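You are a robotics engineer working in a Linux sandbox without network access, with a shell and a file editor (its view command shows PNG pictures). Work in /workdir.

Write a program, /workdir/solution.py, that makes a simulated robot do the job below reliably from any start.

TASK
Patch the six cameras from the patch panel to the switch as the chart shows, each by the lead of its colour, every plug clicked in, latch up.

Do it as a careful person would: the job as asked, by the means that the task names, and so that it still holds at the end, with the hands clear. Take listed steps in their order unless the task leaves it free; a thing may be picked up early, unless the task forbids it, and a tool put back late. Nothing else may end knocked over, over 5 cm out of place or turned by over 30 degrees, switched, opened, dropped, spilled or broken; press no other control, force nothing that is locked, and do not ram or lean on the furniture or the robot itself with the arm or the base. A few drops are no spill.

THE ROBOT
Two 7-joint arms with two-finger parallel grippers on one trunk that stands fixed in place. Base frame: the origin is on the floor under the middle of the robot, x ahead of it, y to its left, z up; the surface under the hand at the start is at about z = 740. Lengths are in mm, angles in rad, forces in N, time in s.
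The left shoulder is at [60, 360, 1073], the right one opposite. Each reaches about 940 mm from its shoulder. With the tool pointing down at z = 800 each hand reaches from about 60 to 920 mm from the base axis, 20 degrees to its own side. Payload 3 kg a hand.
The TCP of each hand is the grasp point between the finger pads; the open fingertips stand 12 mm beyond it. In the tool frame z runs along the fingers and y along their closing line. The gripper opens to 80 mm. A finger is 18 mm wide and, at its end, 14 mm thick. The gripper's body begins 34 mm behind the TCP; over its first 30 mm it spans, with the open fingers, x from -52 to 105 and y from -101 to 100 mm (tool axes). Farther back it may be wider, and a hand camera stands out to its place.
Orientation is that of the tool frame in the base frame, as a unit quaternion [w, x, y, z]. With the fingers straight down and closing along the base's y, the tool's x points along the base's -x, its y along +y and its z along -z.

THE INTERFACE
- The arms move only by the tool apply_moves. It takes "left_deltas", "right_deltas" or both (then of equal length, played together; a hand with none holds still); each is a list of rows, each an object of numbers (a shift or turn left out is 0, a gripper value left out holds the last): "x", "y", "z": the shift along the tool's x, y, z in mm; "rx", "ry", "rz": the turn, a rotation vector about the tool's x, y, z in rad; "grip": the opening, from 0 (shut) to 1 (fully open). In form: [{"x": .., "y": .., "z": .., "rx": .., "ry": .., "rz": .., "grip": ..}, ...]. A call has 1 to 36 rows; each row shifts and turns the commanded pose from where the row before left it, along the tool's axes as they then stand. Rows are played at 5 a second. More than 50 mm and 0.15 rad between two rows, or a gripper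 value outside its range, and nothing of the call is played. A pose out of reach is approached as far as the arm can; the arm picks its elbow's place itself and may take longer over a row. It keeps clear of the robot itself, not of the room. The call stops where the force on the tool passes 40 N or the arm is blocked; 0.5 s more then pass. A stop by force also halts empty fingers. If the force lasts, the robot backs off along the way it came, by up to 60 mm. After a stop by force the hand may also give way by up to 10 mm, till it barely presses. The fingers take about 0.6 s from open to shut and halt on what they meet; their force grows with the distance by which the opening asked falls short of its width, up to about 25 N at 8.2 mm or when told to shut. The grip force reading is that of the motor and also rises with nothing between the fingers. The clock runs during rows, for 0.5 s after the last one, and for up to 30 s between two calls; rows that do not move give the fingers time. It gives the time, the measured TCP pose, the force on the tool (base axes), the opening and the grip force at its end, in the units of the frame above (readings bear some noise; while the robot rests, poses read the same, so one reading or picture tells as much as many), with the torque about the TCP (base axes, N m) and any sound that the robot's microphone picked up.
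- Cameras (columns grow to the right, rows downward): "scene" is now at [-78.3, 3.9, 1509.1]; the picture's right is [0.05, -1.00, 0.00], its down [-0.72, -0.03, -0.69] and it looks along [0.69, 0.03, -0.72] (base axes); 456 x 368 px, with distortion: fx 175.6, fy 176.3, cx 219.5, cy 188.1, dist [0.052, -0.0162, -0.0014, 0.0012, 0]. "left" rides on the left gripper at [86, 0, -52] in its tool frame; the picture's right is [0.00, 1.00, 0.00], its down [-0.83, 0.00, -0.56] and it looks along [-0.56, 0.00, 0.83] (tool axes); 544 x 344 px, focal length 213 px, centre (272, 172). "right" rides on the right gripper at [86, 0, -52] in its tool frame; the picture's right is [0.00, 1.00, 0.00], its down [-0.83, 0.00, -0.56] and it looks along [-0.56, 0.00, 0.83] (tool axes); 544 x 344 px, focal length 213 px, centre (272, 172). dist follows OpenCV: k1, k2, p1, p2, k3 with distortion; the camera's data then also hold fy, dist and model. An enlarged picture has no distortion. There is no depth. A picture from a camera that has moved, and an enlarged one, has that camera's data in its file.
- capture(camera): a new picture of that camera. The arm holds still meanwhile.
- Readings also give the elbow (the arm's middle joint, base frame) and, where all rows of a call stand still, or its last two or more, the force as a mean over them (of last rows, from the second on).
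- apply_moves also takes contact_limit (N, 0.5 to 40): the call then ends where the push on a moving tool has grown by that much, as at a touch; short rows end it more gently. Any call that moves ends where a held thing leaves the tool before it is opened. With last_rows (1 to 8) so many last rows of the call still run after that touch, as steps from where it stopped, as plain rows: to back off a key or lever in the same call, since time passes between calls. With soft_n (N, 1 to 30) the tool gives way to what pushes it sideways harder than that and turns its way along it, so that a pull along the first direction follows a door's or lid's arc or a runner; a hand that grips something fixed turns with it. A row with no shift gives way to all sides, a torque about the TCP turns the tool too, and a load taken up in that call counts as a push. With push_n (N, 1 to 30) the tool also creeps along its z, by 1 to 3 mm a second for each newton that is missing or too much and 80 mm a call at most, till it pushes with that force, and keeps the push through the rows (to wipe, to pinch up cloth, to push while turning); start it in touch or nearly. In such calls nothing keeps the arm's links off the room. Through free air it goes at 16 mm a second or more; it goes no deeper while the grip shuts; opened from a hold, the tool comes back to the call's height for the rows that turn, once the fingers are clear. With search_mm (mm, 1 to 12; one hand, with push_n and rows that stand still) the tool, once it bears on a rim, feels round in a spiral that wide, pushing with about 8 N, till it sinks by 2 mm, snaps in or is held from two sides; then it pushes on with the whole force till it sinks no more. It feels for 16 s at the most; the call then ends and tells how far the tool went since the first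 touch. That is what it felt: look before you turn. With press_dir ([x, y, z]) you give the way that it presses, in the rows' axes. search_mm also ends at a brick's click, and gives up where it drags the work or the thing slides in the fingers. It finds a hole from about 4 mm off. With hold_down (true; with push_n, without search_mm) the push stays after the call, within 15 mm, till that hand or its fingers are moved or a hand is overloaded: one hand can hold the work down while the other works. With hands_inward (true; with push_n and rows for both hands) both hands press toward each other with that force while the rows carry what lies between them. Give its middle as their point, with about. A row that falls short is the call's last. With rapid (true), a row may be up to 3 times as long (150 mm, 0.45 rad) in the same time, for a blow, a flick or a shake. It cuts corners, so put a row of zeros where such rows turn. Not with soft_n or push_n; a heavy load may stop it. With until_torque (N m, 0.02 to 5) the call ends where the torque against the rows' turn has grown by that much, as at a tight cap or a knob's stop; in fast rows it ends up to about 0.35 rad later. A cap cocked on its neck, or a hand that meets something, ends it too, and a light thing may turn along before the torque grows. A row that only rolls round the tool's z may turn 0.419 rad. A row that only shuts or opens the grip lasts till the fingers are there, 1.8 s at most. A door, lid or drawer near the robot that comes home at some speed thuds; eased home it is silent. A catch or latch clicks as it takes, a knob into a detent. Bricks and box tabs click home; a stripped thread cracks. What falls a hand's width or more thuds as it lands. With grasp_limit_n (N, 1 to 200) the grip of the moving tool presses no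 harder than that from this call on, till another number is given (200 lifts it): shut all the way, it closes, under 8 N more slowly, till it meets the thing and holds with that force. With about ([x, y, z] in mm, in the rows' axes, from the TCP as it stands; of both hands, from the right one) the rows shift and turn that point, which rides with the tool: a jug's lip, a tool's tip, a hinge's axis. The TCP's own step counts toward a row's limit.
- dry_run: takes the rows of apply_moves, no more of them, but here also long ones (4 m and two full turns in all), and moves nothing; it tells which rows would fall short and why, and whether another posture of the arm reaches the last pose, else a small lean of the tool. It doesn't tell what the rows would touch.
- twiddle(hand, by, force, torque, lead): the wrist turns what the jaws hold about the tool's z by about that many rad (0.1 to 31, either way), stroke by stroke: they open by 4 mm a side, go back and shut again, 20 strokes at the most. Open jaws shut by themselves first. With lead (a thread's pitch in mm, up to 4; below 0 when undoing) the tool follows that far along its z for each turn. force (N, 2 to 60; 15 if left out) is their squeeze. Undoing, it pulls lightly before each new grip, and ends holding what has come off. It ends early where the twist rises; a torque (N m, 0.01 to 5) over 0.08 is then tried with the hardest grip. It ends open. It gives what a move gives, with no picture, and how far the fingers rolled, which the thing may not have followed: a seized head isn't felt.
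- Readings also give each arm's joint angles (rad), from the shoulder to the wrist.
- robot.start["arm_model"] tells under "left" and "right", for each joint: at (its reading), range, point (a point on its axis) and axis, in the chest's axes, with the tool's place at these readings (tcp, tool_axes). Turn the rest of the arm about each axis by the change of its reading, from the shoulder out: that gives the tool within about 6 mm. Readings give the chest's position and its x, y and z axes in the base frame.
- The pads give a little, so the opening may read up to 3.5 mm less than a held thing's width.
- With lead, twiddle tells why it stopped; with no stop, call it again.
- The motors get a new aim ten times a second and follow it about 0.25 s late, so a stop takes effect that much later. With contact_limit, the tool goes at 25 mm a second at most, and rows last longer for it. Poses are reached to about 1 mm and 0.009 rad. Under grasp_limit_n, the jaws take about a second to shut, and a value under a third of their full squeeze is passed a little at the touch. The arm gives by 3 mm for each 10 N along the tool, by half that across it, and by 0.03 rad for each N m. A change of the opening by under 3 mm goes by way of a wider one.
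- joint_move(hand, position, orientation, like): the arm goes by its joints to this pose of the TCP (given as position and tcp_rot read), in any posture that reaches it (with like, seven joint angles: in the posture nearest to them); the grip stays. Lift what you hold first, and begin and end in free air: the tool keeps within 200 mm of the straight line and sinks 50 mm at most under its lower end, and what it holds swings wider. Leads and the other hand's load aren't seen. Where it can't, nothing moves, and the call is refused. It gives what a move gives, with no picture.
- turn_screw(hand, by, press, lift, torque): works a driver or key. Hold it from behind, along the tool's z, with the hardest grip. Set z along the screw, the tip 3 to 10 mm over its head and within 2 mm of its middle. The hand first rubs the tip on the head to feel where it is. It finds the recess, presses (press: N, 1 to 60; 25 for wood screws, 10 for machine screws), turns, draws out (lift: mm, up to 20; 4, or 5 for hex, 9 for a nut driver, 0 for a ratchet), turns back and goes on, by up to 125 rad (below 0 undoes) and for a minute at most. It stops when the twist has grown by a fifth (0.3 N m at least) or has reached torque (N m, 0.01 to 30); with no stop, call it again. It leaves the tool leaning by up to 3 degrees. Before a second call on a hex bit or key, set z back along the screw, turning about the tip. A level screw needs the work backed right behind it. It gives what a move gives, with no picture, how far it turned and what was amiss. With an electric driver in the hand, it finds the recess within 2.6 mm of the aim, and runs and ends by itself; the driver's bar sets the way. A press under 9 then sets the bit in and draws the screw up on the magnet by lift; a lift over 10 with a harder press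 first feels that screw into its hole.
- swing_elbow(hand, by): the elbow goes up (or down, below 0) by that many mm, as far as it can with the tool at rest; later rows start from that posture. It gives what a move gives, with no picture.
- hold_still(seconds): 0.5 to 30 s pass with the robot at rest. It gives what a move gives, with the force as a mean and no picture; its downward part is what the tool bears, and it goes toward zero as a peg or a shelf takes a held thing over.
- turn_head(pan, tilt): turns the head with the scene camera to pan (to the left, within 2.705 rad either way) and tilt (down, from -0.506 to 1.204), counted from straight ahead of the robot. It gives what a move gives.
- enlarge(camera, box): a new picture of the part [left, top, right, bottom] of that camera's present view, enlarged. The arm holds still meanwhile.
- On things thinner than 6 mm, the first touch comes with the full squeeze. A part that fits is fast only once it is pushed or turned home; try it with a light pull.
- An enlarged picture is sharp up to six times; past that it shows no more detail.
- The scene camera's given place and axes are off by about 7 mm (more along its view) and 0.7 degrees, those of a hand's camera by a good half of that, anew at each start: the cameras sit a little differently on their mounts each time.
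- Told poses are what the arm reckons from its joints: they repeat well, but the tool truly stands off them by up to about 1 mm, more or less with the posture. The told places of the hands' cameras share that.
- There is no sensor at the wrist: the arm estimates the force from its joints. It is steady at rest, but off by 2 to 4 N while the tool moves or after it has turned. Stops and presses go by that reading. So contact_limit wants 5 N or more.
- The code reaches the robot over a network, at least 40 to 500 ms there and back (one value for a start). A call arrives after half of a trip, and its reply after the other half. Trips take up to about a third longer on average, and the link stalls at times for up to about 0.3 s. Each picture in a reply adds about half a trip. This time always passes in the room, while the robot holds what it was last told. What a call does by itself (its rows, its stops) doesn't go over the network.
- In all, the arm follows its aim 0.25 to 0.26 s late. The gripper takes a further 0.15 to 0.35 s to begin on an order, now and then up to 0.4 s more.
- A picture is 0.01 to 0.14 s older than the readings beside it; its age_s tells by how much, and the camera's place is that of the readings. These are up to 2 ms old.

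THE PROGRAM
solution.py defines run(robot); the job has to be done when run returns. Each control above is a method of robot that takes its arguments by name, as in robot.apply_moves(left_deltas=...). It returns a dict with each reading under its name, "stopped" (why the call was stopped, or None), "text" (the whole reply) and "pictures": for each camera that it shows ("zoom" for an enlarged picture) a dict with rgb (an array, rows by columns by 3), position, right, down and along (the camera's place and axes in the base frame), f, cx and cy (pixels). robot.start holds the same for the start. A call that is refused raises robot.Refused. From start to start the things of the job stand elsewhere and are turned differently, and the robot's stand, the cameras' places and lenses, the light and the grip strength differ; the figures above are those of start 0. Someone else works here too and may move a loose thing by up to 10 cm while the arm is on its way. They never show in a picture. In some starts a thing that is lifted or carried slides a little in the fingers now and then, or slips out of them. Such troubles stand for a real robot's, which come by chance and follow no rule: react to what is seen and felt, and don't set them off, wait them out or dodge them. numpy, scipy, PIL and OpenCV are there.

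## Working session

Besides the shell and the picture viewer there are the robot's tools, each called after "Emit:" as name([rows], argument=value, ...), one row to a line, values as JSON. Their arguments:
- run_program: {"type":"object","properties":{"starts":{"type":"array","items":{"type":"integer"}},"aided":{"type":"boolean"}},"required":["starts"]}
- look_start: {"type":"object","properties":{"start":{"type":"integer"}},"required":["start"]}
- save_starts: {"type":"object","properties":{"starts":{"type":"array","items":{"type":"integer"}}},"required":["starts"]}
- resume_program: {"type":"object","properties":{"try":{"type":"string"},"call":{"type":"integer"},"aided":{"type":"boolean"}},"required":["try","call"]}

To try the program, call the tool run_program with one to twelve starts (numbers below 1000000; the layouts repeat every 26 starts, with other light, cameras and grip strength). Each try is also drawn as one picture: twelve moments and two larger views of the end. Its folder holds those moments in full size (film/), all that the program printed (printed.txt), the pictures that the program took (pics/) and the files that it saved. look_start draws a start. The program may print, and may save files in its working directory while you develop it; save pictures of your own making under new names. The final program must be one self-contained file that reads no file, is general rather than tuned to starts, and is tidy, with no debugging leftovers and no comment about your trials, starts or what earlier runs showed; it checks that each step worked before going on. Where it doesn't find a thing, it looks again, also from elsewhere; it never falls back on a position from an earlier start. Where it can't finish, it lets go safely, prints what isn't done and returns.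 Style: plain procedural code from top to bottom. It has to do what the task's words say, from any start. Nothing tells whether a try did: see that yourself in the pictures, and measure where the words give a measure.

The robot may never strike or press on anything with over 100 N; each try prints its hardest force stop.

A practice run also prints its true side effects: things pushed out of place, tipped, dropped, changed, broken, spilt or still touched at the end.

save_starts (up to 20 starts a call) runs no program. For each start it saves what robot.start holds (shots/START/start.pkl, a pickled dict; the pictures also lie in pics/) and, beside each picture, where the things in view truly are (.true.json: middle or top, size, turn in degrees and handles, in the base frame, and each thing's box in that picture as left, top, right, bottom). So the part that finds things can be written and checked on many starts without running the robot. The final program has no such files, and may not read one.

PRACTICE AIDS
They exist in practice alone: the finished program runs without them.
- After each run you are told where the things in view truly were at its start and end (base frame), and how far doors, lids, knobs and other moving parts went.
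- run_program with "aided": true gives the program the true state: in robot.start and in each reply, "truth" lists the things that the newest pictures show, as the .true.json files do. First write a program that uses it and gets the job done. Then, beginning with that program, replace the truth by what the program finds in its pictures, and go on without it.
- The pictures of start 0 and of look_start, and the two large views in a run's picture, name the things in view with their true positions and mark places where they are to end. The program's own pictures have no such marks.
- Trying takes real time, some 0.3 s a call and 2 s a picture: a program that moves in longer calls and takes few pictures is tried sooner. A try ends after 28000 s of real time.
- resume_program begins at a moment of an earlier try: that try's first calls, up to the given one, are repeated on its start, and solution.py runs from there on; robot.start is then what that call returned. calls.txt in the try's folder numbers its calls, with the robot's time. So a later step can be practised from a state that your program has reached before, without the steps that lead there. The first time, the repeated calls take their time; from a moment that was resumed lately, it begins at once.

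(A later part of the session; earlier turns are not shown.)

```bash
cd /workdir/dev; ls; wc -l src/*.py; cat src/10_head.py src/15_dev.py src/20_motion.py src/30_camera.py
```

```text
base.py
build.py
cal_0_left.pkl
cal_0_right.pkl
cal_10_left.pkl
cal_10_right.pkl
cal_4_left.pkl
cal_4_right.pkl
callat.py
ctx.py
e1.py
e2.py
e3.py
e4.py
e5.py
e5h.py
e6.py
e7.py
ed.py
felt.py
fl.py
held.pkl
inj.py
inj2.py
kits.json
kk.py
mont.py
mot.py
moved.py
pm.py
resume_from
seg.py
show.sh
slides.py
sol.py
src
src_015
src_017
src_025
src_026
story.py
sv.py
t1.py
t10.py
t11.py
t12.py
t13.py
t14.py
t15.py
t16.py
t17.py
t18.py
t19.py
t2.py
t20.py
t21.py
t22.py
t3.py
t4.py
t5.py
t6.py
t7.py
t8.py
t9.py
troubles.py
util.py
vis0.py
   67 src/10_head.py
   15 src/15_dev.py
  191 src/20_motion.py
   50 src/30_camera.py
   62 src/40_cabinet.py
   53 src/50_chart.py
  221 src/60_leads.py
  101 src/65_setup.py
   87 src/70_looking.py
  147 src/75_laying.py
  177 src/80_plugging.py
   59 src/90_job.py
 1230 total
"""Patch six cameras from the panel to the switch as the chart shows.

The hands find the cabinet and read the chart. They spread the leads toward the robot, so that no plug
stays where the finished loops will hang. Then each plug is taken by its boot and felt into its jack.

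Lengths are in mm, angles in degrees. Places are in the cabinet's frame: its origin is on the mat under
the middle of the cabinet's face, with x into the cabinet, y to the left and z up. A hand's pose is
[x, y, z, yaw, pitch]; at yaw and pitch 0 the fingers point down with the camera behind them, and
a positive pitch points them forward.
"""
import itertools

import cv2
import numpy as np
from scipy.optimize import least_squares, linear_sum_assignment
from scipy.spatial.transform import Rotation

SIDE = {'left': 1, 'right': -1}
OTHER = {'left': 'right', 'right': 'left'}
SHOULDER = np.array([60, 360, 1073])   # the left one, in the base frame

# The cabinet, the chart and the mat.
JACKS = np.r_[192 - 28 * np.arange(6), 4 - 28 * np.arange(8)]   # y of the panel's jacks, then the switch's
PANEL_JACKS = 6
RIM_Z = 39.3            # middle of a jack's white rim
JACK_Z = 38.0           # axis of a seated plug
MAT_SIDE, MAT_THICKNESS = 340, 8
CHART_FOOT = np.array([93, 0, RIM_Z])
CHART_UP = np.array([1, 0, 1]) / np.sqrt(2)
CHART_HALVES, CHART_ROWS = (0, 207), (118.5, 87, 55.5)   # right ends of the rows; their way up the chart

# Strength and hue of each lead's colour against grey, in the plane of chroma().
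COLOURS = {name: strength * np.exp(1j * np.radians(hue)) for name, strength, hue in [
    ('orange', .88, 61), ('red', .82, 34), ('pink', .33, 5), ('purple', .44, 301), ('teal', .6, 212),
    ('white', 0, 0)]}
TABLE_TINT, WHITE_TINT = -.18 - .28j, -.02 + .04j

# A plug, about the middle of its boot, with x toward the tip and z toward the latch. Each part is coloured (1),
# the white latch (2) or the gap before the tip (3), and is given by cross-sections (x, half width, bottom, top).
PLUG_PARTS = [(label, np.array([(x, y, z) for x, half, *heights in sections for y in (-half, half) for z in heights]))
              for label, sections in [
                  (3, [(29, 5, -2, 2), (43, 6, -2, 2)]),
                  (1, [(-32, 2.5, -1.5, 1.5), (-19, 2.5, -1.5, 1.5)]),
                  (1, [(-19, 3.5, -2.7, 2.7), (-7, 5.2, -3.8, 3.8)]),
                  (1, [(-7, 5.2, -3.8, 3.8), (-4, 6.4, -4.7, 4.7), (6, 6.4, -4.7, 4.7)]),
                  (1, [(6, 3.8, -2, 2), (11.5, 3.8, -2, 2)]),
                  (2, [(5, 1.6, 6.7, 7.5), (14.5, 1.6, 5.2, 6)]),
                  (2, [(14.5, 3, 5.2, 6), (25.3, 3, 3.4, 4.3)])]]
TIP = 26                # from the boot's middle to the tip
SEATED_X = -13.8        # the boot's middle when the plug is home

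LEG = 239               # from a folded lead's bend to its boots

LOOPS_X = -280          # finished loops hang between here and the cabinet
CLEAR_Z = 100           # a hand at this height clears the cabinet and the leads
BOOT_OPENING, CABLE_OPENING, FREE_OPENING = 22, 14, 26
OPEN_VIEW = [72, 20, 472, 273]         # the part of a hand's picture that lies before its fingers
FRONT_VIEW = [-200, -20, 200, 0, 30]   # a pose from which the whole cabinet shows
# Where the two plugs of each lead on the left are spread to, as (x, y, heading); the right is its mirror image.
FAN = [[(-440, 177, -149), (-377, 152, -141)],
       [(-337, 136, -136), (-288, 124, -132)],
       [(-208, 93, -118), (-158, 83, -114)]]
STRETCHED = np.array([-400, 0, 0, -155, 0, 0])   # where the free plug of a half-plugged left lead lies at ease

X, Y, Z = np.eye(3)
state = {}

import os, pickle, time, json  #dev
np.set_printoptions(precision=1, suppress=True, linewidth=220)  #dev
def log(*a):  #dev
    with open('log.txt', 'a') as f: print(*a, file=f)  #dev
USUAL = ('position', 'tcp_rot', 'wrist_force', 'torque', 'width', 'gripper_force', 'joint', 'elbow', 'chest', 'head', 'mean force', 't: ', 'stops so far')  #dev
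def extra(r): return [l for l in r['text'].split('\n') if not any(u in l.split(':')[0] + ': ' for u in USUAL) or 'stopped' in l or 'reach' in l]  #dev
def keep(name, thing):  #dev
    state['kept'] = state.get('kept', 0) + 1  #dev
    pickle.dump(thing, open('k%03d_%s.pkl' % (state['kept'], name), 'wb')); log('   kept k%03d_%s' % (state['kept'], name))  #dev
def true_plug(hand, colour, plug, truth=None, frame=None):  #dev
    frame = state['frame'][hand] if frame is None else frame; mid = plug[:3] + 3.5 * plug_axes(plug)[:, 0]  #dev
    ts = [(into_frame(frame, np.array(t['centre']), np.eye(3))[0], t) for t in truth or state.get('truth') or [] if colour + ' patch plug' in t['name']]  #dev
    if not ts: return ''  #dev
    p, t = min(ts, key=lambda a: np.linalg.norm(a[0] - mid)); d = mid - p  #dev
    return 'TRUE err %s dyaw %.1f tilt %d h %d' % (np.array([d @ ahead(plug[3]), d @ ahead(plug[3] + 90), d[2]]), wrapped(plug[3] - t['yaw'] - 90 + frame[3]), t['tilt'] - 90, t['foot_top_z'][1] - t['foot_top_z'][0])  #dev

# ---------------------------------------------------------------- moving

def turned(rotation_vector):
    return Rotation.from_rotvec(rotation_vector).as_matrix()


def turn_between(axes, other_axes):
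    return Rotation.from_matrix(axes.T @ other_axes).as_rotvec()


def wrapped(angle, middle=0):
    return (angle - middle + 180) % 360 - 180 + middle


def ahead(heading):
    """The level unit vector, or vectors, of a heading."""
    angle = np.radians(heading)
    return np.stack([np.cos(angle), np.sin(angle), 0 * angle], -1)


def tool_axes(yaw, pitch):
    return Rotation.from_euler('ZY', [yaw, 180 - pitch], degrees=True).as_matrix()


def into_frame(frame, place, axes):
    """A place and axes of the base frame, as seen from frame, which is [x, y, z, yaw]."""
    back = turned(-np.radians(frame[3]) * Z)
    return back @ (place - frame[:3]), back @ axes


def told(hand):
    """The tool's place and axes in the base frame, as last read."""
    w, x, y, z = state['reading'][hand + '_tcp_rot']
    return np.array(state['reading'][hand + '_position']), Rotation.from_quat([x, y, z, w]).as_matrix()


def as_pose(hand, place, axes):
    place, axes = into_frame(state['frame'][hand], place, axes)
    yaw, pitch = np.degrees(np.arctan2([-axes[0, 1], -axes[2, 0]], [axes[1, 1], -axes[2, 2]]))
    return np.r_[place, wrapped(yaw, -45 * SIDE[hand]), pitch]


def pose_of(hand):
    return as_pose(hand, *told(hand))


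def rows_through(hand, stops, widest_turn=7.5):
    """Rows that lead through stops, each (pose, mm a row), and the commanded place and axes after them."""
    frame = state['frame'][hand]
    to_base = turned(np.radians(frame[3]) * Z)
    place, axes = state['aim'][hand]
    last, rows = as_pose(hand, place, axes), []
    for pose, step in stops:
        way = np.asarray(pose) - last
        count = int(max(np.linalg.norm(way[:3]) / step, np.hypot(*way[3:]) / widest_turn)) + 1
        for goal in np.linspace(last, pose, count + 1)[1:]:
            shift = np.round(axes.T @ (frame[:3] + to_base @ goal[:3] - place), 1)
            turn = np.round(turn_between(axes, to_base @ tool_axes(*goal[3:])), 3)
            place, axes = place + axes @ shift, axes @ turned(turn)
            rows.append(dict(zip(('x', 'y', 'z', 'rx', 'ry', 'rz'), np.r_[shift, turn].tolist())))
        last = last + way
    return rows, (place, axes)


def play(hand, rows, aim, **options):
    """Play rows that end at aim and keep track of the commanded pose. True if the hand got there."""
    for first in range(0, len(rows), 36):
        reply = state['robot'].apply_moves(**{hand + '_deltas': rows[first:first + 36]}, **options)
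        state['reading'] = reply
        state['clicks'] += 'snap' in reply['text']
        if reply['stopped']:
            break
    place, axes = told(hand)
    arrived = not reply['stopped'] and np.linalg.norm(place - aim[0]) < 6
    share = .4 if arrived else 1
    state['aim'][hand] = aim[0] + share * (place - aim[0]), aim[1] @ turned(share * turn_between(aim[1], axes))
    log('    %s t %.1f' % (hand, reply['t']), 'aim', as_pose(hand, *aim), 'err', pose_of(hand) - as_pose(hand, *aim), 'F', reply[hand + '_wrist_force'], 'w', reply[hand + '_width'], 'el', np.round(reply[hand + '_elbow']), 'q', np.array(reply[hand + '_joint angles']), extra(reply) or '')  #dev
    return arrived


def move(hand, *stops, opening=None, rest=0, **options):
    rows, aim = rows_through(hand, stops)
    if opening is not None:
        rows[0]['grip'] = opening / 80
    return play(hand, rows + [{'x': 0}] * rest, aim, **options)


def nudge(hand, shift, step, **options):
    return move(hand, (as_pose(hand, *state['aim'][hand]) + np.r_[shift, 0, 0], step), **options)


def feel_to(hand, pose, step, limit, tries=3):
    """Go to a pose unless something holds the hand back. The joints' friction can feign a touch, so it tries again."""
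    return any(not is_pulled(hand) and move(hand, (pose, step), contact_limit=limit) for _ in range(tries))


def is_pulled(hand):
    return np.hypot(*state['reading'][hand + '_wrist_force'][:2]) > 15


def width_of(hand):
    return state['reading'][hand + '_width']


def grip(hand, opening, **options):
    if not play(hand, [{'grip': opening / 80}], state['aim'][hand], **options):
        play(hand, [{'grip': opening / 80}], state['aim'][hand])
    return width_of(hand)


def in_reach(hand, *poses):
    if any(abs(pose[3] + 45 * SIDE[hand]) > 178 for pose in poses):
        return False
    rows, _ = rows_through(hand, [(pose, 150) for pose in poses], widest_turn=40)
    return 'fall short' not in state['robot'].dry_run(**{hand + '_deltas': rows})['text']


def raised(pose, height=CLEAR_Z):
    return np.r_[pose[:2], height, pose[3:]]


def from_shoulder(hand, place):
    """The level way from a hand's shoulder to a place."""
    shoulder, _ = into_frame(state['frame'][hand], SHOULDER * [1, SIDE[hand], 1], np.eye(3))
    return (place[:3] - shoulder) * [1, 1, 0]


def cramped(hand, place):
    return np.linalg.norm(from_shoulder(hand, place)) < 380


def hand_near(place):
    """The hand on the side of a place, unless that lies too close to its shoulder."""
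    hand = 'left' if place[1] > 0 else 'right'
    return OTHER[hand] if cramped(hand, place) else hand


def rise(hand):
    """Lift a hand clear of everything, and away from its shoulder where the elbow could not fold further."""
    pose = pose_of(hand)
    if pose[2] < CLEAR_Z - 5:
        way = from_shoulder(hand, pose)
        outward = np.r_[way * max(350 / np.linalg.norm(way) - 1, 0), 0, 0]
        move(hand, (raised(pose, max(pose[2], 35)), 15), (raised(pose) + outward, 25))
    for _ in range(3):
        if is_pulled(hand):   # a loop has caught on a finger: give it slack
            force = np.array(state['reading'][hand + '_wrist_force']) * [1, 1, 0]
            log('  CAUGHT_LOOP')  #dev
            nudge(hand, 35 * force / np.linalg.norm(force) + 8 * Z, 8, opening=FREE_OPENING)


def park(hand, aside=400):
    """Put a hand high up on its own side, and unwind its arm if that has become twisted."""
    goal, joints = np.array([-200, aside * SIDE[hand], 250, 0, 0]), hand + '_joint angles'
    if np.abs(pose_of(hand) - goal).max() < 10:
        return
    rise(hand)
    _, (place, axes) = rows_through(hand, [(goal, 45)])
    if not move(hand, (goal, 45)) or np.abs(state['reading'][joints])[[0, 2, 4]].max() > 1.1:
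        try:
            state['reading'] = state['robot'].joint_move(
                hand=hand, position=place.tolist(), like=list(state['robot'].start[joints]),
                orientation=np.roll(Rotation.from_matrix(axes).as_quat(), 1).tolist())
            log('  unwound', hand, state['reading']['t'], state['reading'][joints], extra(state['reading']))  #dev
        except state['robot'].Refused:
            log('  UNWIND REFUSED')  #dev
            return
        state['aim'][hand] = told(hand)


def travel(hand, pose, **options):
    """Go to a pose in the air, over the cabinet and the leads, with the other hand out of the way."""
    park(OTHER[hand])
    rise(hand)
    if move(hand, (pose, 45), **options):
        return True
    park(hand)
    return move(hand, (pose, 45), **options)


def lowest(ground, pitch):
    """The hand's height at which the fingertips just clear the ground."""
    return ground + .8 + 12 * np.cos(np.radians(pitch)) + 9 * abs(np.sin(np.radians(pitch)))


def clears_cabinet(pose):
    """Whether the gripper's body stays off the cabinet at that pose."""
    underside = grid(-34 * Z, X, Y, np.linspace(-52, 105, 9), np.linspace(-101, 101, 9))
    x, y, z = (pose[:3] + underside @ tool_axes(*pose[3:]).T).T
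    return not np.any((x > -8) & (abs(y) < 235) & (z < 75))

# ---------------------------------------------------------------- cameras

def placed(picture, frame, mount):
    """A picture as a camera in the cabinet's frame. mount corrects its told place and axes (mm, degrees)."""
    axes = np.column_stack([picture['right'], picture['down'], picture['along']])
    eye, axes = into_frame(frame, picture['position'] + axes @ mount[:3], axes @ turned(np.radians(mount[3:])))
    return {'eye': eye, 'axes': axes, 'f': picture['f'], 'rgb': picture['rgb'],
            'centre': np.array([picture['cx'], picture['cy']]) - .5}


def project(camera, points):
    seen = (points - camera['eye']) @ camera['axes']
    return camera['centre'] + camera['f'] * seen[..., :2] / np.maximum(seen[..., 2:], 1)


def sample(camera, image, points, border=cv2.BORDER_CONSTANT):
    """What an image of that camera holds at a two-dimensional array of points."""
    return cv2.remap(image, project(camera, points).astype(np.float32), None, cv2.INTER_LINEAR, borderMode=border)


def grid(origin, right, down, columns, rows):
    return origin + columns[None, :, None] * right + rows[:, None, None] * down


def face_view(camera, columns, rows):
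    """The cabinet's face in grey, seen straight on: columns run to the right, rows down from the rims."""
    return sample(camera, camera['rgb'], grid(RIM_Z * Z, -Y, -Z, columns, rows)).mean(2, dtype=np.float32)


def picture_of(hand, box):
    reply = state['robot'].enlarge(camera=hand, box=[int(edge) for edge in box])
    state['truth'] = reply.get('truth')  #dev
    return reply['pictures']['zoom']


def look(hand, points):
    """A picture from where the hand is, enlarged to just hold the points."""
    (place, axes), frame, mount = told(hand), state['frame'][hand], state['mount'][hand]
    whole = {'position': place + axes @ [86, 0, -52], 'right': axes @ Y, 'down': axes @ [-.83, 0, -.56],
             'along': axes @ [-.56, 0, .83], 'f': 213, 'cx': 272, 'cy': 172, 'rgb': None}
    pixels = np.clip(project(placed(whole, frame, mount), np.reshape(points, (-1, 3))), 10, [534, 334])
    return placed(picture_of(hand, np.r_[pixels.min(0) - 10, pixels.max(0) + 10]), frame, mount)


def chroma(rgb):
    """Colour without brightness, as a complex number whose angle is the hue."""
    red, green, blue = np.moveaxis(np.log(np.float32(rgb) + 8), -1, 0)
    return (red - green) / 2 ** .5 + 1j * (red + green - 2 * blue) / 6 ** .5
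```

```bash
cd /workdir/dev; cat src/40_cabinet.py src/50_chart.py src/60_leads.py
```

```text
# ---------------------------------------------------------------- the cabinet

def rim_template(resolution):
    across, up = np.meshgrid(np.arange(-10, 10.1, resolution), np.arange(-9, 9.1, resolution))
    return np.exp(-np.maximum(abs(across) - 7.15, abs(up) - 6) ** 2 / 1.3).astype(np.float32)


def search_cabinet(picture, mount, mat_height):
    """The frame in which the row of jacks fits the picture best, and how well, from 0 to 1."""
    best, template, columns = (0, None), rim_template(1), np.arange(-510., 511)
    for x, yaw in itertools.product(range(660, 880, 5), range(-8, 9, 2)):
        frame = np.array([x, 0, mat_height, yaw], float)
        face = face_view(placed(picture, frame, mount), columns, np.arange(-21., 22))
        match = cv2.matchTemplate(face, template, cv2.TM_CCOEFF_NORMED)
        fit = np.mean([match[:, 200 - y:801 - y] for y in JACKS], 0)
        row, column = np.unravel_index(fit.argmax(), fit.shape)
        if fit.max() > best[0]:
            best = fit.max(), frame + np.r_[ahead(yaw - 90) * (column - 300) - (row - 12) * Z, 0]
    return best


def find_rims(camera, reach):
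    """The jacks that show within reach of where they are expected: their places and their pixels."""
    places, pixels = [], []
    for y in JACKS:
        place = np.array([0, y, RIM_Z])
        corners = project(camera, grid(place, Y, Z, np.array([-12, 12]), np.array([-11, 11])))
        if corners.min() < 0 or (corners > [543, 343]).any():
            continue
        face = face_view(camera, np.arange(-10 - reach, 10.1 + reach, .2) - y, np.arange(-9 - reach, 9.1 + reach, .2))
        _, fit, _, spot = cv2.minMaxLoc(cv2.matchTemplate(face, rim_template(.2), cv2.TM_CCOEFF_NORMED))
        if fit > .7:
            places.append(place)
            pixels.append(project(camera, place - np.r_[0, np.array(spot) * .2 - reach]))
    return np.reshape(places, (-1, 3)), np.reshape(pixels, (-1, 2))


def find_pads(picture):
    """The pixels of the inner, lower corners of the two dark pads, which must stand against a plain wall."""
    grey = cv2.GaussianBlur(picture['rgb'].mean(2, dtype=np.float32), (0, 0), .8)
    dark = grey < (np.median(grey[150:250, 240:300]) + np.percentile(grey[150:267], 2)) / 2
    _, labels, boxes, _ = cv2.connectedComponentsWithStats(
        cv2.morphologyEx(np.uint8(dark), cv2.MORPH_OPEN, np.ones((7, 7))))
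    first, second = (boxes[labels[195:235, column - 15:column + 15].max()] for column in (90, 454))
    return np.array([[first[0] + first[2], first[1]], second[:2]]) - .5


def fit_frame(guess, pads, sightings):
    """The cabinet's frame and the camera's mount that explain where the pads and the rims were seen."""
    def misfit(values):
        frame, mount, wobbles = values[:4], values[4:10], values[10:].reshape(-1, 6)
        parts = [mount / [3, 3, 3, .4, .4, .4], (wobbles / [.5, .5, .5, .1, .1, .1]).ravel(),
                 (frame - guess) / [30, 30, 5, 5]]
        picture, places, pixels = pads
        parts.append((project(placed(picture, np.zeros(4), mount), places) - pixels).ravel())
        for (picture, places, pixels), wobble in zip(sightings, wobbles):
            parts.append((project(placed(picture, frame, mount + wobble), places) - pixels).ravel() / .4)
        return np.concatenate(parts)
    values = least_squares(misfit, np.r_[guess, np.zeros(6 + 6 * len(sightings))], loss='soft_l1', f_scale=2).x
    return values[:4], values[4:10]


# ---------------------------------------------------------------- the chart

def lettering(ink):
    """The writing in a patch (high values are ink), centred and brought to one size."""
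    ink = cv2.morphologyEx(ink, cv2.MORPH_TOPHAT, np.ones((41, 15)))
    low, high = np.percentile(ink, [25, 97])
    ink = np.clip((ink - low) / max(high - low, 1) * 1.6 - .4, 0, 1).astype(np.float32)
    moments = cv2.moments(ink + 1e-6)
    column, row = moments['m10'] / moments['m00'], moments['m01'] / moments['m00']
    across, down = (np.sqrt(moments[name] / moments['m00']) for name in ('mu20', 'mu02'))
    across, down = (across / 18 if across > down else down / 8), down / 8
    to_patch = np.array([[across, 0, column - 40 * across], [0, down, row - 18 * down]])
    shape = cv2.warpAffine(ink, to_patch, (80, 36), flags=cv2.INTER_LINEAR | cv2.WARP_INVERSE_MAP)
    return cv2.GaussianBlur(shape, (0, 0), 1)


def alike(writing, other):
    """How well two pieces of writing agree once they are laid over each other, up to 1."""
    other = np.pad(other, ((3, 3), (8, 8)))
    return max(cv2.matchTemplate(other, cv2.resize(writing, (width, 36)), cv2.TM_CCOEFF_NORMED).max()
               for width in range(74, 87))


def label_of(camera, jack):
    """The writing over a jack: a dark name on the panel, a light number on the switch."""
    if jack < PANEL_JACKS:
        return lettering(-face_view(camera, np.arange(-11.5, 11.5, .2) - JACKS[jack], np.arange(-22, -13, .2)))
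    return lettering(face_view(camera, np.arange(-7, 7, .2) - JACKS[jack], np.arange(-24, -10, .2)))


def chart_entry(camera, right_end):
    """A row of the chart: its name, the chroma of its colour patch against the paper, and its number."""
    name, patch, number = (
        sample(camera, camera['rgb'], grid(right_end, -Y, -CHART_UP, np.arange(*span, .4), np.arange(-half, half, .4)))
        for span, half in (((-198, -141), 14), ((-134, -49), 10), ((-38, -10), 14)))
    tint = chroma(np.median(patch, (0, 1))) - chroma(np.median(number, (0, 1)))
    return lettering(-name.mean(2)), tint, lettering(-number.mean(2))


def match_chart(entries, labels):
    """The two jacks of each colour, and how well the worst piece of writing matched, up to 1."""
    names, tints, numbers = (np.array(column) for column in zip(*entries))
    name_fit = np.array([[alike(name, label) for label in labels[:PANEL_JACKS]] for name in names])
    number_fit = np.array([[alike(number, label) for label in labels[PANEL_JACKS:]] for number in numbers])
    rows, panel = linear_sum_assignment(-name_fit)
    _, switch = linear_sum_assignment(-number_fit)
    _, colours = linear_sum_assignment(abs(tints[:, None] - np.array(list(COLOURS.values()))) ** 2)
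    chart = {list(COLOURS)[colour]: [int(first), int(PANEL_JACKS + second)]
             for colour, first, second in zip(colours, panel, switch)}
    log('chart fits', *[np.round(100 * v).astype(int) for v in (name_fit[rows, panel], np.sort(name_fit)[:, -2], number_fit[rows, switch], np.sort(number_fit)[:, -2], abs(tints - np.array(list(COLOURS.values()))[colours]))])  #dev
    return chart, min(name_fit[rows, panel].min(), number_fit[rows, switch].min())


# ---------------------------------------------------------------- seeing the leads

def find_mat_edge(camera, grey):
    """The line along which the table's colour gives way to the mat's: a place on it, and its slant."""
    table, edges = np.float32(np.sign(((chroma(camera['rgb']) - grey) / TABLE_TINT).real - .5)), []
    for slant in np.arange(-20, 20.1, .5):
        places = grid(camera['eye'] * Y, ahead(slant + 90), X, np.arange(-100, 101, 4), np.arange(-380, -130))
        surplus = np.cumsum(sample(camera, table, places).sum(1))
        edges.append((surplus.max(), places[surplus.argmax()].mean(0) + X, slant))
    return max(edges, key=lambda edge: edge[0])[1:]


def onto_mat(places):
    """How far each place lies behind the mat's front edge."""
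    on_edge, slant = state['mat_edge']
    return (places[..., :3] - on_edge) @ ahead(slant)


def ground_at(places):
    """The height of the mat or the table under each place."""
    return np.where((onto_mat(places) > 0) & (abs(places[..., 1]) < MAT_SIDE), 0, -MAT_THICKNESS)


def pixel_places(camera):
    """Where each pixel's line of sight meets the mat's level."""
    rows, columns = np.indices(camera['rgb'].shape[:2])
    rays = (np.dstack([columns, rows, 0 * rows]) + np.r_[-camera['centre'], camera['f']]) @ camera['axes'].T
    return camera['eye'] + rays * camera['eye'][2] / np.maximum(-rays[..., 2:], 1)


def ground_colour(rgb, on_mat, size):
    """The colour of the lit mat or table round each pixel."""
    rows, columns = np.indices(on_mat.shape)
    # Black and white specks stand in for the other ground: they leave a median as it is. More white ones lift it.
    specks = np.uint8(255 * ((rows + columns) % 2))[..., None]
    ground = rgb.copy()
    for region in (on_mat, ~on_mat):
        own = np.where(region[..., None], rgb, specks)
        own[(columns + 2 * rows) % 5 == 0] = 255
        ground[region] = cv2.medianBlur(own, size)[region]
    return ground


def with_maps(camera, grey, up_to_x=-4):
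    """The camera with a map for each lead: how far each pixel stands out from the ground in that colour."""
    rgb = cv2.GaussianBlur(camera['rgb'], (0, 0), .6)
    scale, places = camera['f'] / camera['eye'][2], pixel_places(camera)
    ground = ground_colour(rgb, onto_mat(places) > -3, min(2 * int(25 * scale) + 1, 151))
    tint, ground_tint = chroma(rgb) - grey, chroma(ground) - grey
    ways = np.complex64([*COLOURS.values(), TABLE_TINT])[:, None, None] + 1e-3 - ground_tint
    shares = (tint - ground_tint) / ways
    nearest = abs((shares - np.clip(shares.real, .4, 1.2)) * ways).argmin(0)
    maps = {colour: (2.5 * shares[i].real - .55) * (nearest == i) for i, colour in enumerate(COLOURS)}
    lighter = (rgb.sum(2) + 24.) / (ground.sum(2) + 24.) - 1
    white = np.minimum(lighter / (.15 + abs(ground_tint)) - .25, 2 - abs(tint - WHITE_TINT) / .12)
    maps['white'] = cv2.morphologyEx(white, cv2.MORPH_CLOSE, np.ones((2 * int(.9 * scale) + 1,) * 2))
    wanted = places[..., 0] < up_to_x
    return dict(camera, maps={colour: np.float32(np.clip(part, 0, wanted)) for colour, part in maps.items()})


def plug_axes(plug):
    """A plug is [x, y, z, heading, rise, roll] of its boot's middle; its x points to the tip, its z to the latch."""
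    return Rotation.from_euler('ZYX', plug[3:] * [1, -1, 1], degrees=True).as_matrix()


def drawn(camera, plug, top_only=False):
    """Where the plug would show in the picture, by the labels of its parts."""
    canvas, axes = np.zeros(camera['rgb'].shape[:2], np.uint8), plug_axes(plug)
    for label, corners in PLUG_PARTS:
        points = plug[:3] + corners @ axes.T
        if top_only:
            points[:, 2] -= 1.6 * np.minimum(corners[:, 1:] @ axes[2, 1:], 0)
        cv2.fillConvexPoly(canvas, cv2.convexHull(np.int32(16 * project(camera, points))), label, cv2.LINE_8, 4)
    return canvas


def search_plugs(camera, colour):
    """What may be loose plugs of that colour, the likeliest first, as (likeness, plug)."""
    places = grid(0 * X, -Y, -X, np.arange(-400, 400, 1.5), np.arange(0, 530, 1.5))
    own, white = (sample(camera, camera['maps'][name], places) for name in (colour, 'white'))
    above = {'eye': 1500 * Z, 'axes': np.column_stack([-Y, -X, -Z]), 'f': 1000, 'centre': np.array([26, 26]),
             'rgb': np.zeros((53, 53))}
    headings, scores = np.arange(0, 360, 10), []
    for heading in headings:
        parts = drawn(above, np.array([0, 0, 0, heading, 0, 0.]))
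        offsets = grid(0 * X, -Y, -X, *[1.5 * np.arange(-26, 27)] * 2)
        along, across = offsets @ ahead(heading), abs(offsets @ ahead(heading + 90))
        flanks, cable, latch = (parts == 1) & (across > 3), (parts == 1) & (along < -15), parts == 2
        beside = (across > np.interp(along, [-24, -5], [5, 9])) & (across < 13) & (abs(along) < 32)
        beyond = (along > (30 if colour == 'white' else 16)) & (along < 38) & (across < 6)
        kernel = sum(weight * part / part.sum() for weight, part in
                     ((.6, flanks), (.25, cable), (-.6, beside), (-.35, beyond)))
        scores.append(cv2.filter2D(own, -1, kernel) + cv2.filter2D(white, -1, .15 * latch / latch.sum()))
    best, found = np.max(scores, 0) * (places[..., 0] > -498), []
    while best.max() > .3 and len(found) < 5:
        row, column = np.unravel_index(best.argmax(), best.shape)
        place, heading = places[row, column], headings[np.argmax([score[row, column] for score in scores])]
        lifted = place + (camera['eye'] - place) * (ground_at(place) + 5) / camera['eye'][2]
        found.append((float(best.max()), np.r_[lifted, wrapped(heading), 0, 0]))
        best[np.linalg.norm(places - place - np.clip((places - place) @ ahead(heading), -40, 25)[..., None]
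                            * ahead(heading), axis=2) < 11] = 0
    return found


def likeness(cameras, colour, plug):
    """How well the pictures show a plug there: about 1 if they do, below 0 if they do not."""
    total = 0
    for camera in cameras:
        parts = drawn(camera, plug, top_only=colour == 'white')   # white's shaded sides are as grey as the mat
        for label, name in ((1, colour), (2, 'white')):
            shown = camera['maps'][name][parts == label]
            total += (1.6 * shown.sum() - .6 * shown.size) / camera['plug_area']
        total -= 1.6 * camera['maps'][colour][parts == 3].sum() / camera['plug_area']
    return total / len(cameras)


def around(camera, plug):
    """The part of a camera's maps that lies round a plug, at about two pixels a millimetre."""
    scale = 2.2 * ((plug[:3] - camera['eye']) @ camera['axes'][:, 2]) / camera['f']
    shift = 110 - scale * project(camera, plug[:3])
    maps = {name: cv2.GaussianBlur(cv2.warpAffine(part, np.c_[scale * np.eye(2), shift], (220, 220)), (0, 0), 1.2)
            for name, part in camera['maps'].items()}
    near = dict(camera, maps=maps, rgb=maps['white'], f=scale * camera['f'], centre=scale * camera['centre'] + shift)
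    return dict(near, plug_area=np.count_nonzero(drawn(near, plug) % 3) + 1)


def climb(score, values, steps):
    """Improve the values by ever smaller steps, which are the rows of steps and the sums of two of them."""
    moves = [sign * step for step in steps for sign in (1, -1)]
    pairs = [first + second for first, second in itertools.combinations(moves, 2) if np.any(first + second)]
    best = score(values)
    for size in (1, .5, .25, .12):
        for _ in range(12):
            before = best
            for choices in (moves, pairs):
                for step in choices if best == before else ():
                    trial = score(values + size * step)
                    if trial > best:
                        best, values = trial, values + size * step
            if best == before:
                break
    return best, values


def resting_rise(plug):
    """How a plug slopes when nothing lies under it: nose down, if its cable comes over the mat's edge."""
    overhang = -onto_mat(plug) / max(-ahead(plug[3])[0], .1)
    return np.interp(overhang, [0, 15, 240], [0, -7, 0])


def fit_plug(cameras, colour, plug):
    """The pose near plug that two or more pictures show best, and its likeness."""
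    near = [around(camera, plug) for camera in cameras]
    to_eye = np.mean([camera['eye'] for camera in cameras], 0) - plug[:3]
    steps = np.diag([2., 2, 0, 6, 8, 24])
    steps[2, :3] = 3 * to_eye / to_eye[2]

    def score(pose):
        sunk = max(0, ground_at(pose) + 4 - pose[2])
        return likeness(near, colour, pose) - .01 * sunk - (pose[4] / 150) ** 2 - abs(wrapped(pose[5])) / 1200

    _, plug = climb(score, plug, steps[:4])
    plug = max((np.r_[plug[:5], roll] for roll in range(-180, 180, 45)), key=score)
    fit, plug = climb(score, plug, steps)
    slope = resting_rise(plug) if abs(plug[4] - resting_rise(plug)) < 7 else plug[4]
    return np.r_[plug[:4], slope, wrapped(plug[5])], fit


def shown_at(cameras, colour, places):
    """How plainly all cameras show that colour at a two-dimensional array of places."""
    return np.min([sample(camera, camera['maps'][colour], places) for camera in cameras], 0)


def trace_cable(cameras, colour, start):
    """Follow a cable away from its plug while the pictures show it. Points are [x, y, z, heading to the plug]."""
    soft = [cv2.GaussianBlur(camera['maps'][colour], (0, 0), 1.3 * camera['f'] / camera['eye'][2]) for camera in cameras]
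    bends, climbs = np.array(list(itertools.product((-18, -9, -3, 0, 3, 9, 18), (-1.5, 0, 1.5)))).T
    paths, sums, support = np.array([[start]]), np.zeros(1), np.ones((1, 1))
    for _ in range(20):
        headings = paths[:, -1, 3:] + bends
        places = paths[:, -1:, :3] - 6 * ahead(headings) + climbs[:, None] * Z
        places[..., 2] = np.maximum(places[..., 2], ground_at(places) + 2.5)
        shown = np.mean([sample(camera, image, places) for camera, image in zip(cameras, soft)], 0)
        totals = sums[:, None] + shown - (bends / 35) ** 2 - .02 * abs(climbs) - .001 * places[..., 2]
        kept = np.unravel_index(np.argsort(-totals, axis=None)[:300], totals.shape)
        paths = np.concatenate([paths[kept[0]], np.c_[places[kept], headings[kept]][:, None]], 1)
        sums, support = totals[kept], np.c_[support[kept[0]], shown[kept]]
    last = np.flatnonzero(support[0] > .6 * np.median(support[0, 1:6]) + .05)[-1]
    return paths[0, :last + 1]


def cable_near(cameras, colour, place):
    """The spot [x, y, z, heading] at which a cable passes a place on its way toward the cabinet."""
    spots = np.r_[place, 0] + list(itertools.product([0], range(-25, 26), range(2, 50, 2), range(-80, 81, 5)))
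    stretches = spots[:, None, :3] + np.arange(-20, 21, 4)[:, None] * ahead(spots[:, 3:])
    shown = np.concatenate([shown_at(cameras, colour, part).mean(1) for part in np.array_split(stretches, 4)])
    return spots[shown.argmax()]


def crowding(cameras, colour, spot, opening):
    """How much is in the way of fingers that come down round a lead at a spot [x, y, z, heading]; 0 if nothing."""
    across = np.arange(-opening / 2 - 14, opening / 2 + 15)
    footprint = grid(spot[:3], ahead(spot[3] + 90), ahead(spot[3]), across, np.arange(-10., 11))
    column = np.vstack([footprint + height * Z for height in range(-2, 40, 3)])
    under_finger = abs(across) > opening / 2 - 2
    shown = np.max([shown_at(cameras, name, column) * (under_finger | (name not in (colour, 'white')))
                    for name in COLOURS], 0)
    edge = np.ptp(ground_at(np.array([footprint, footprint + 7 * X]))) > 0 and spot[2] < 2
    return np.mean(shown.reshape(-1, *footprint.shape[:2]).max(0) > .6) + .1 * edge


def free_place(camera, wish):
    """The pose nearest to wish where a plug would lie in the open, in the middle of the table."""
    places = grid(0 * X, X, Y, np.arange(-420, LOOPS_X - 15 if state['seated'] else -149, 4.), np.arange(-170, 171, 4.))
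    taken, cost = np.max(list(camera['maps'].values()), 0), np.linalg.norm(places[..., :2] - wish[:2], axis=2)
    for along, aside in itertools.product(range(-40, 31, 4), range(-30, 31, 4)):
        near = places + along * ahead(wish[3]) + aside * ahead(wish[3] + 90)
        cost += 40 * (sample(camera, taken, near) > .6) + 5 * (ground_at(near) != ground_at(places))
    place = places.reshape(-1, 3)[cost.argmin()]
    return np.r_[place[:2], ground_at(place) + 5, wish[3], 0, 0]
```

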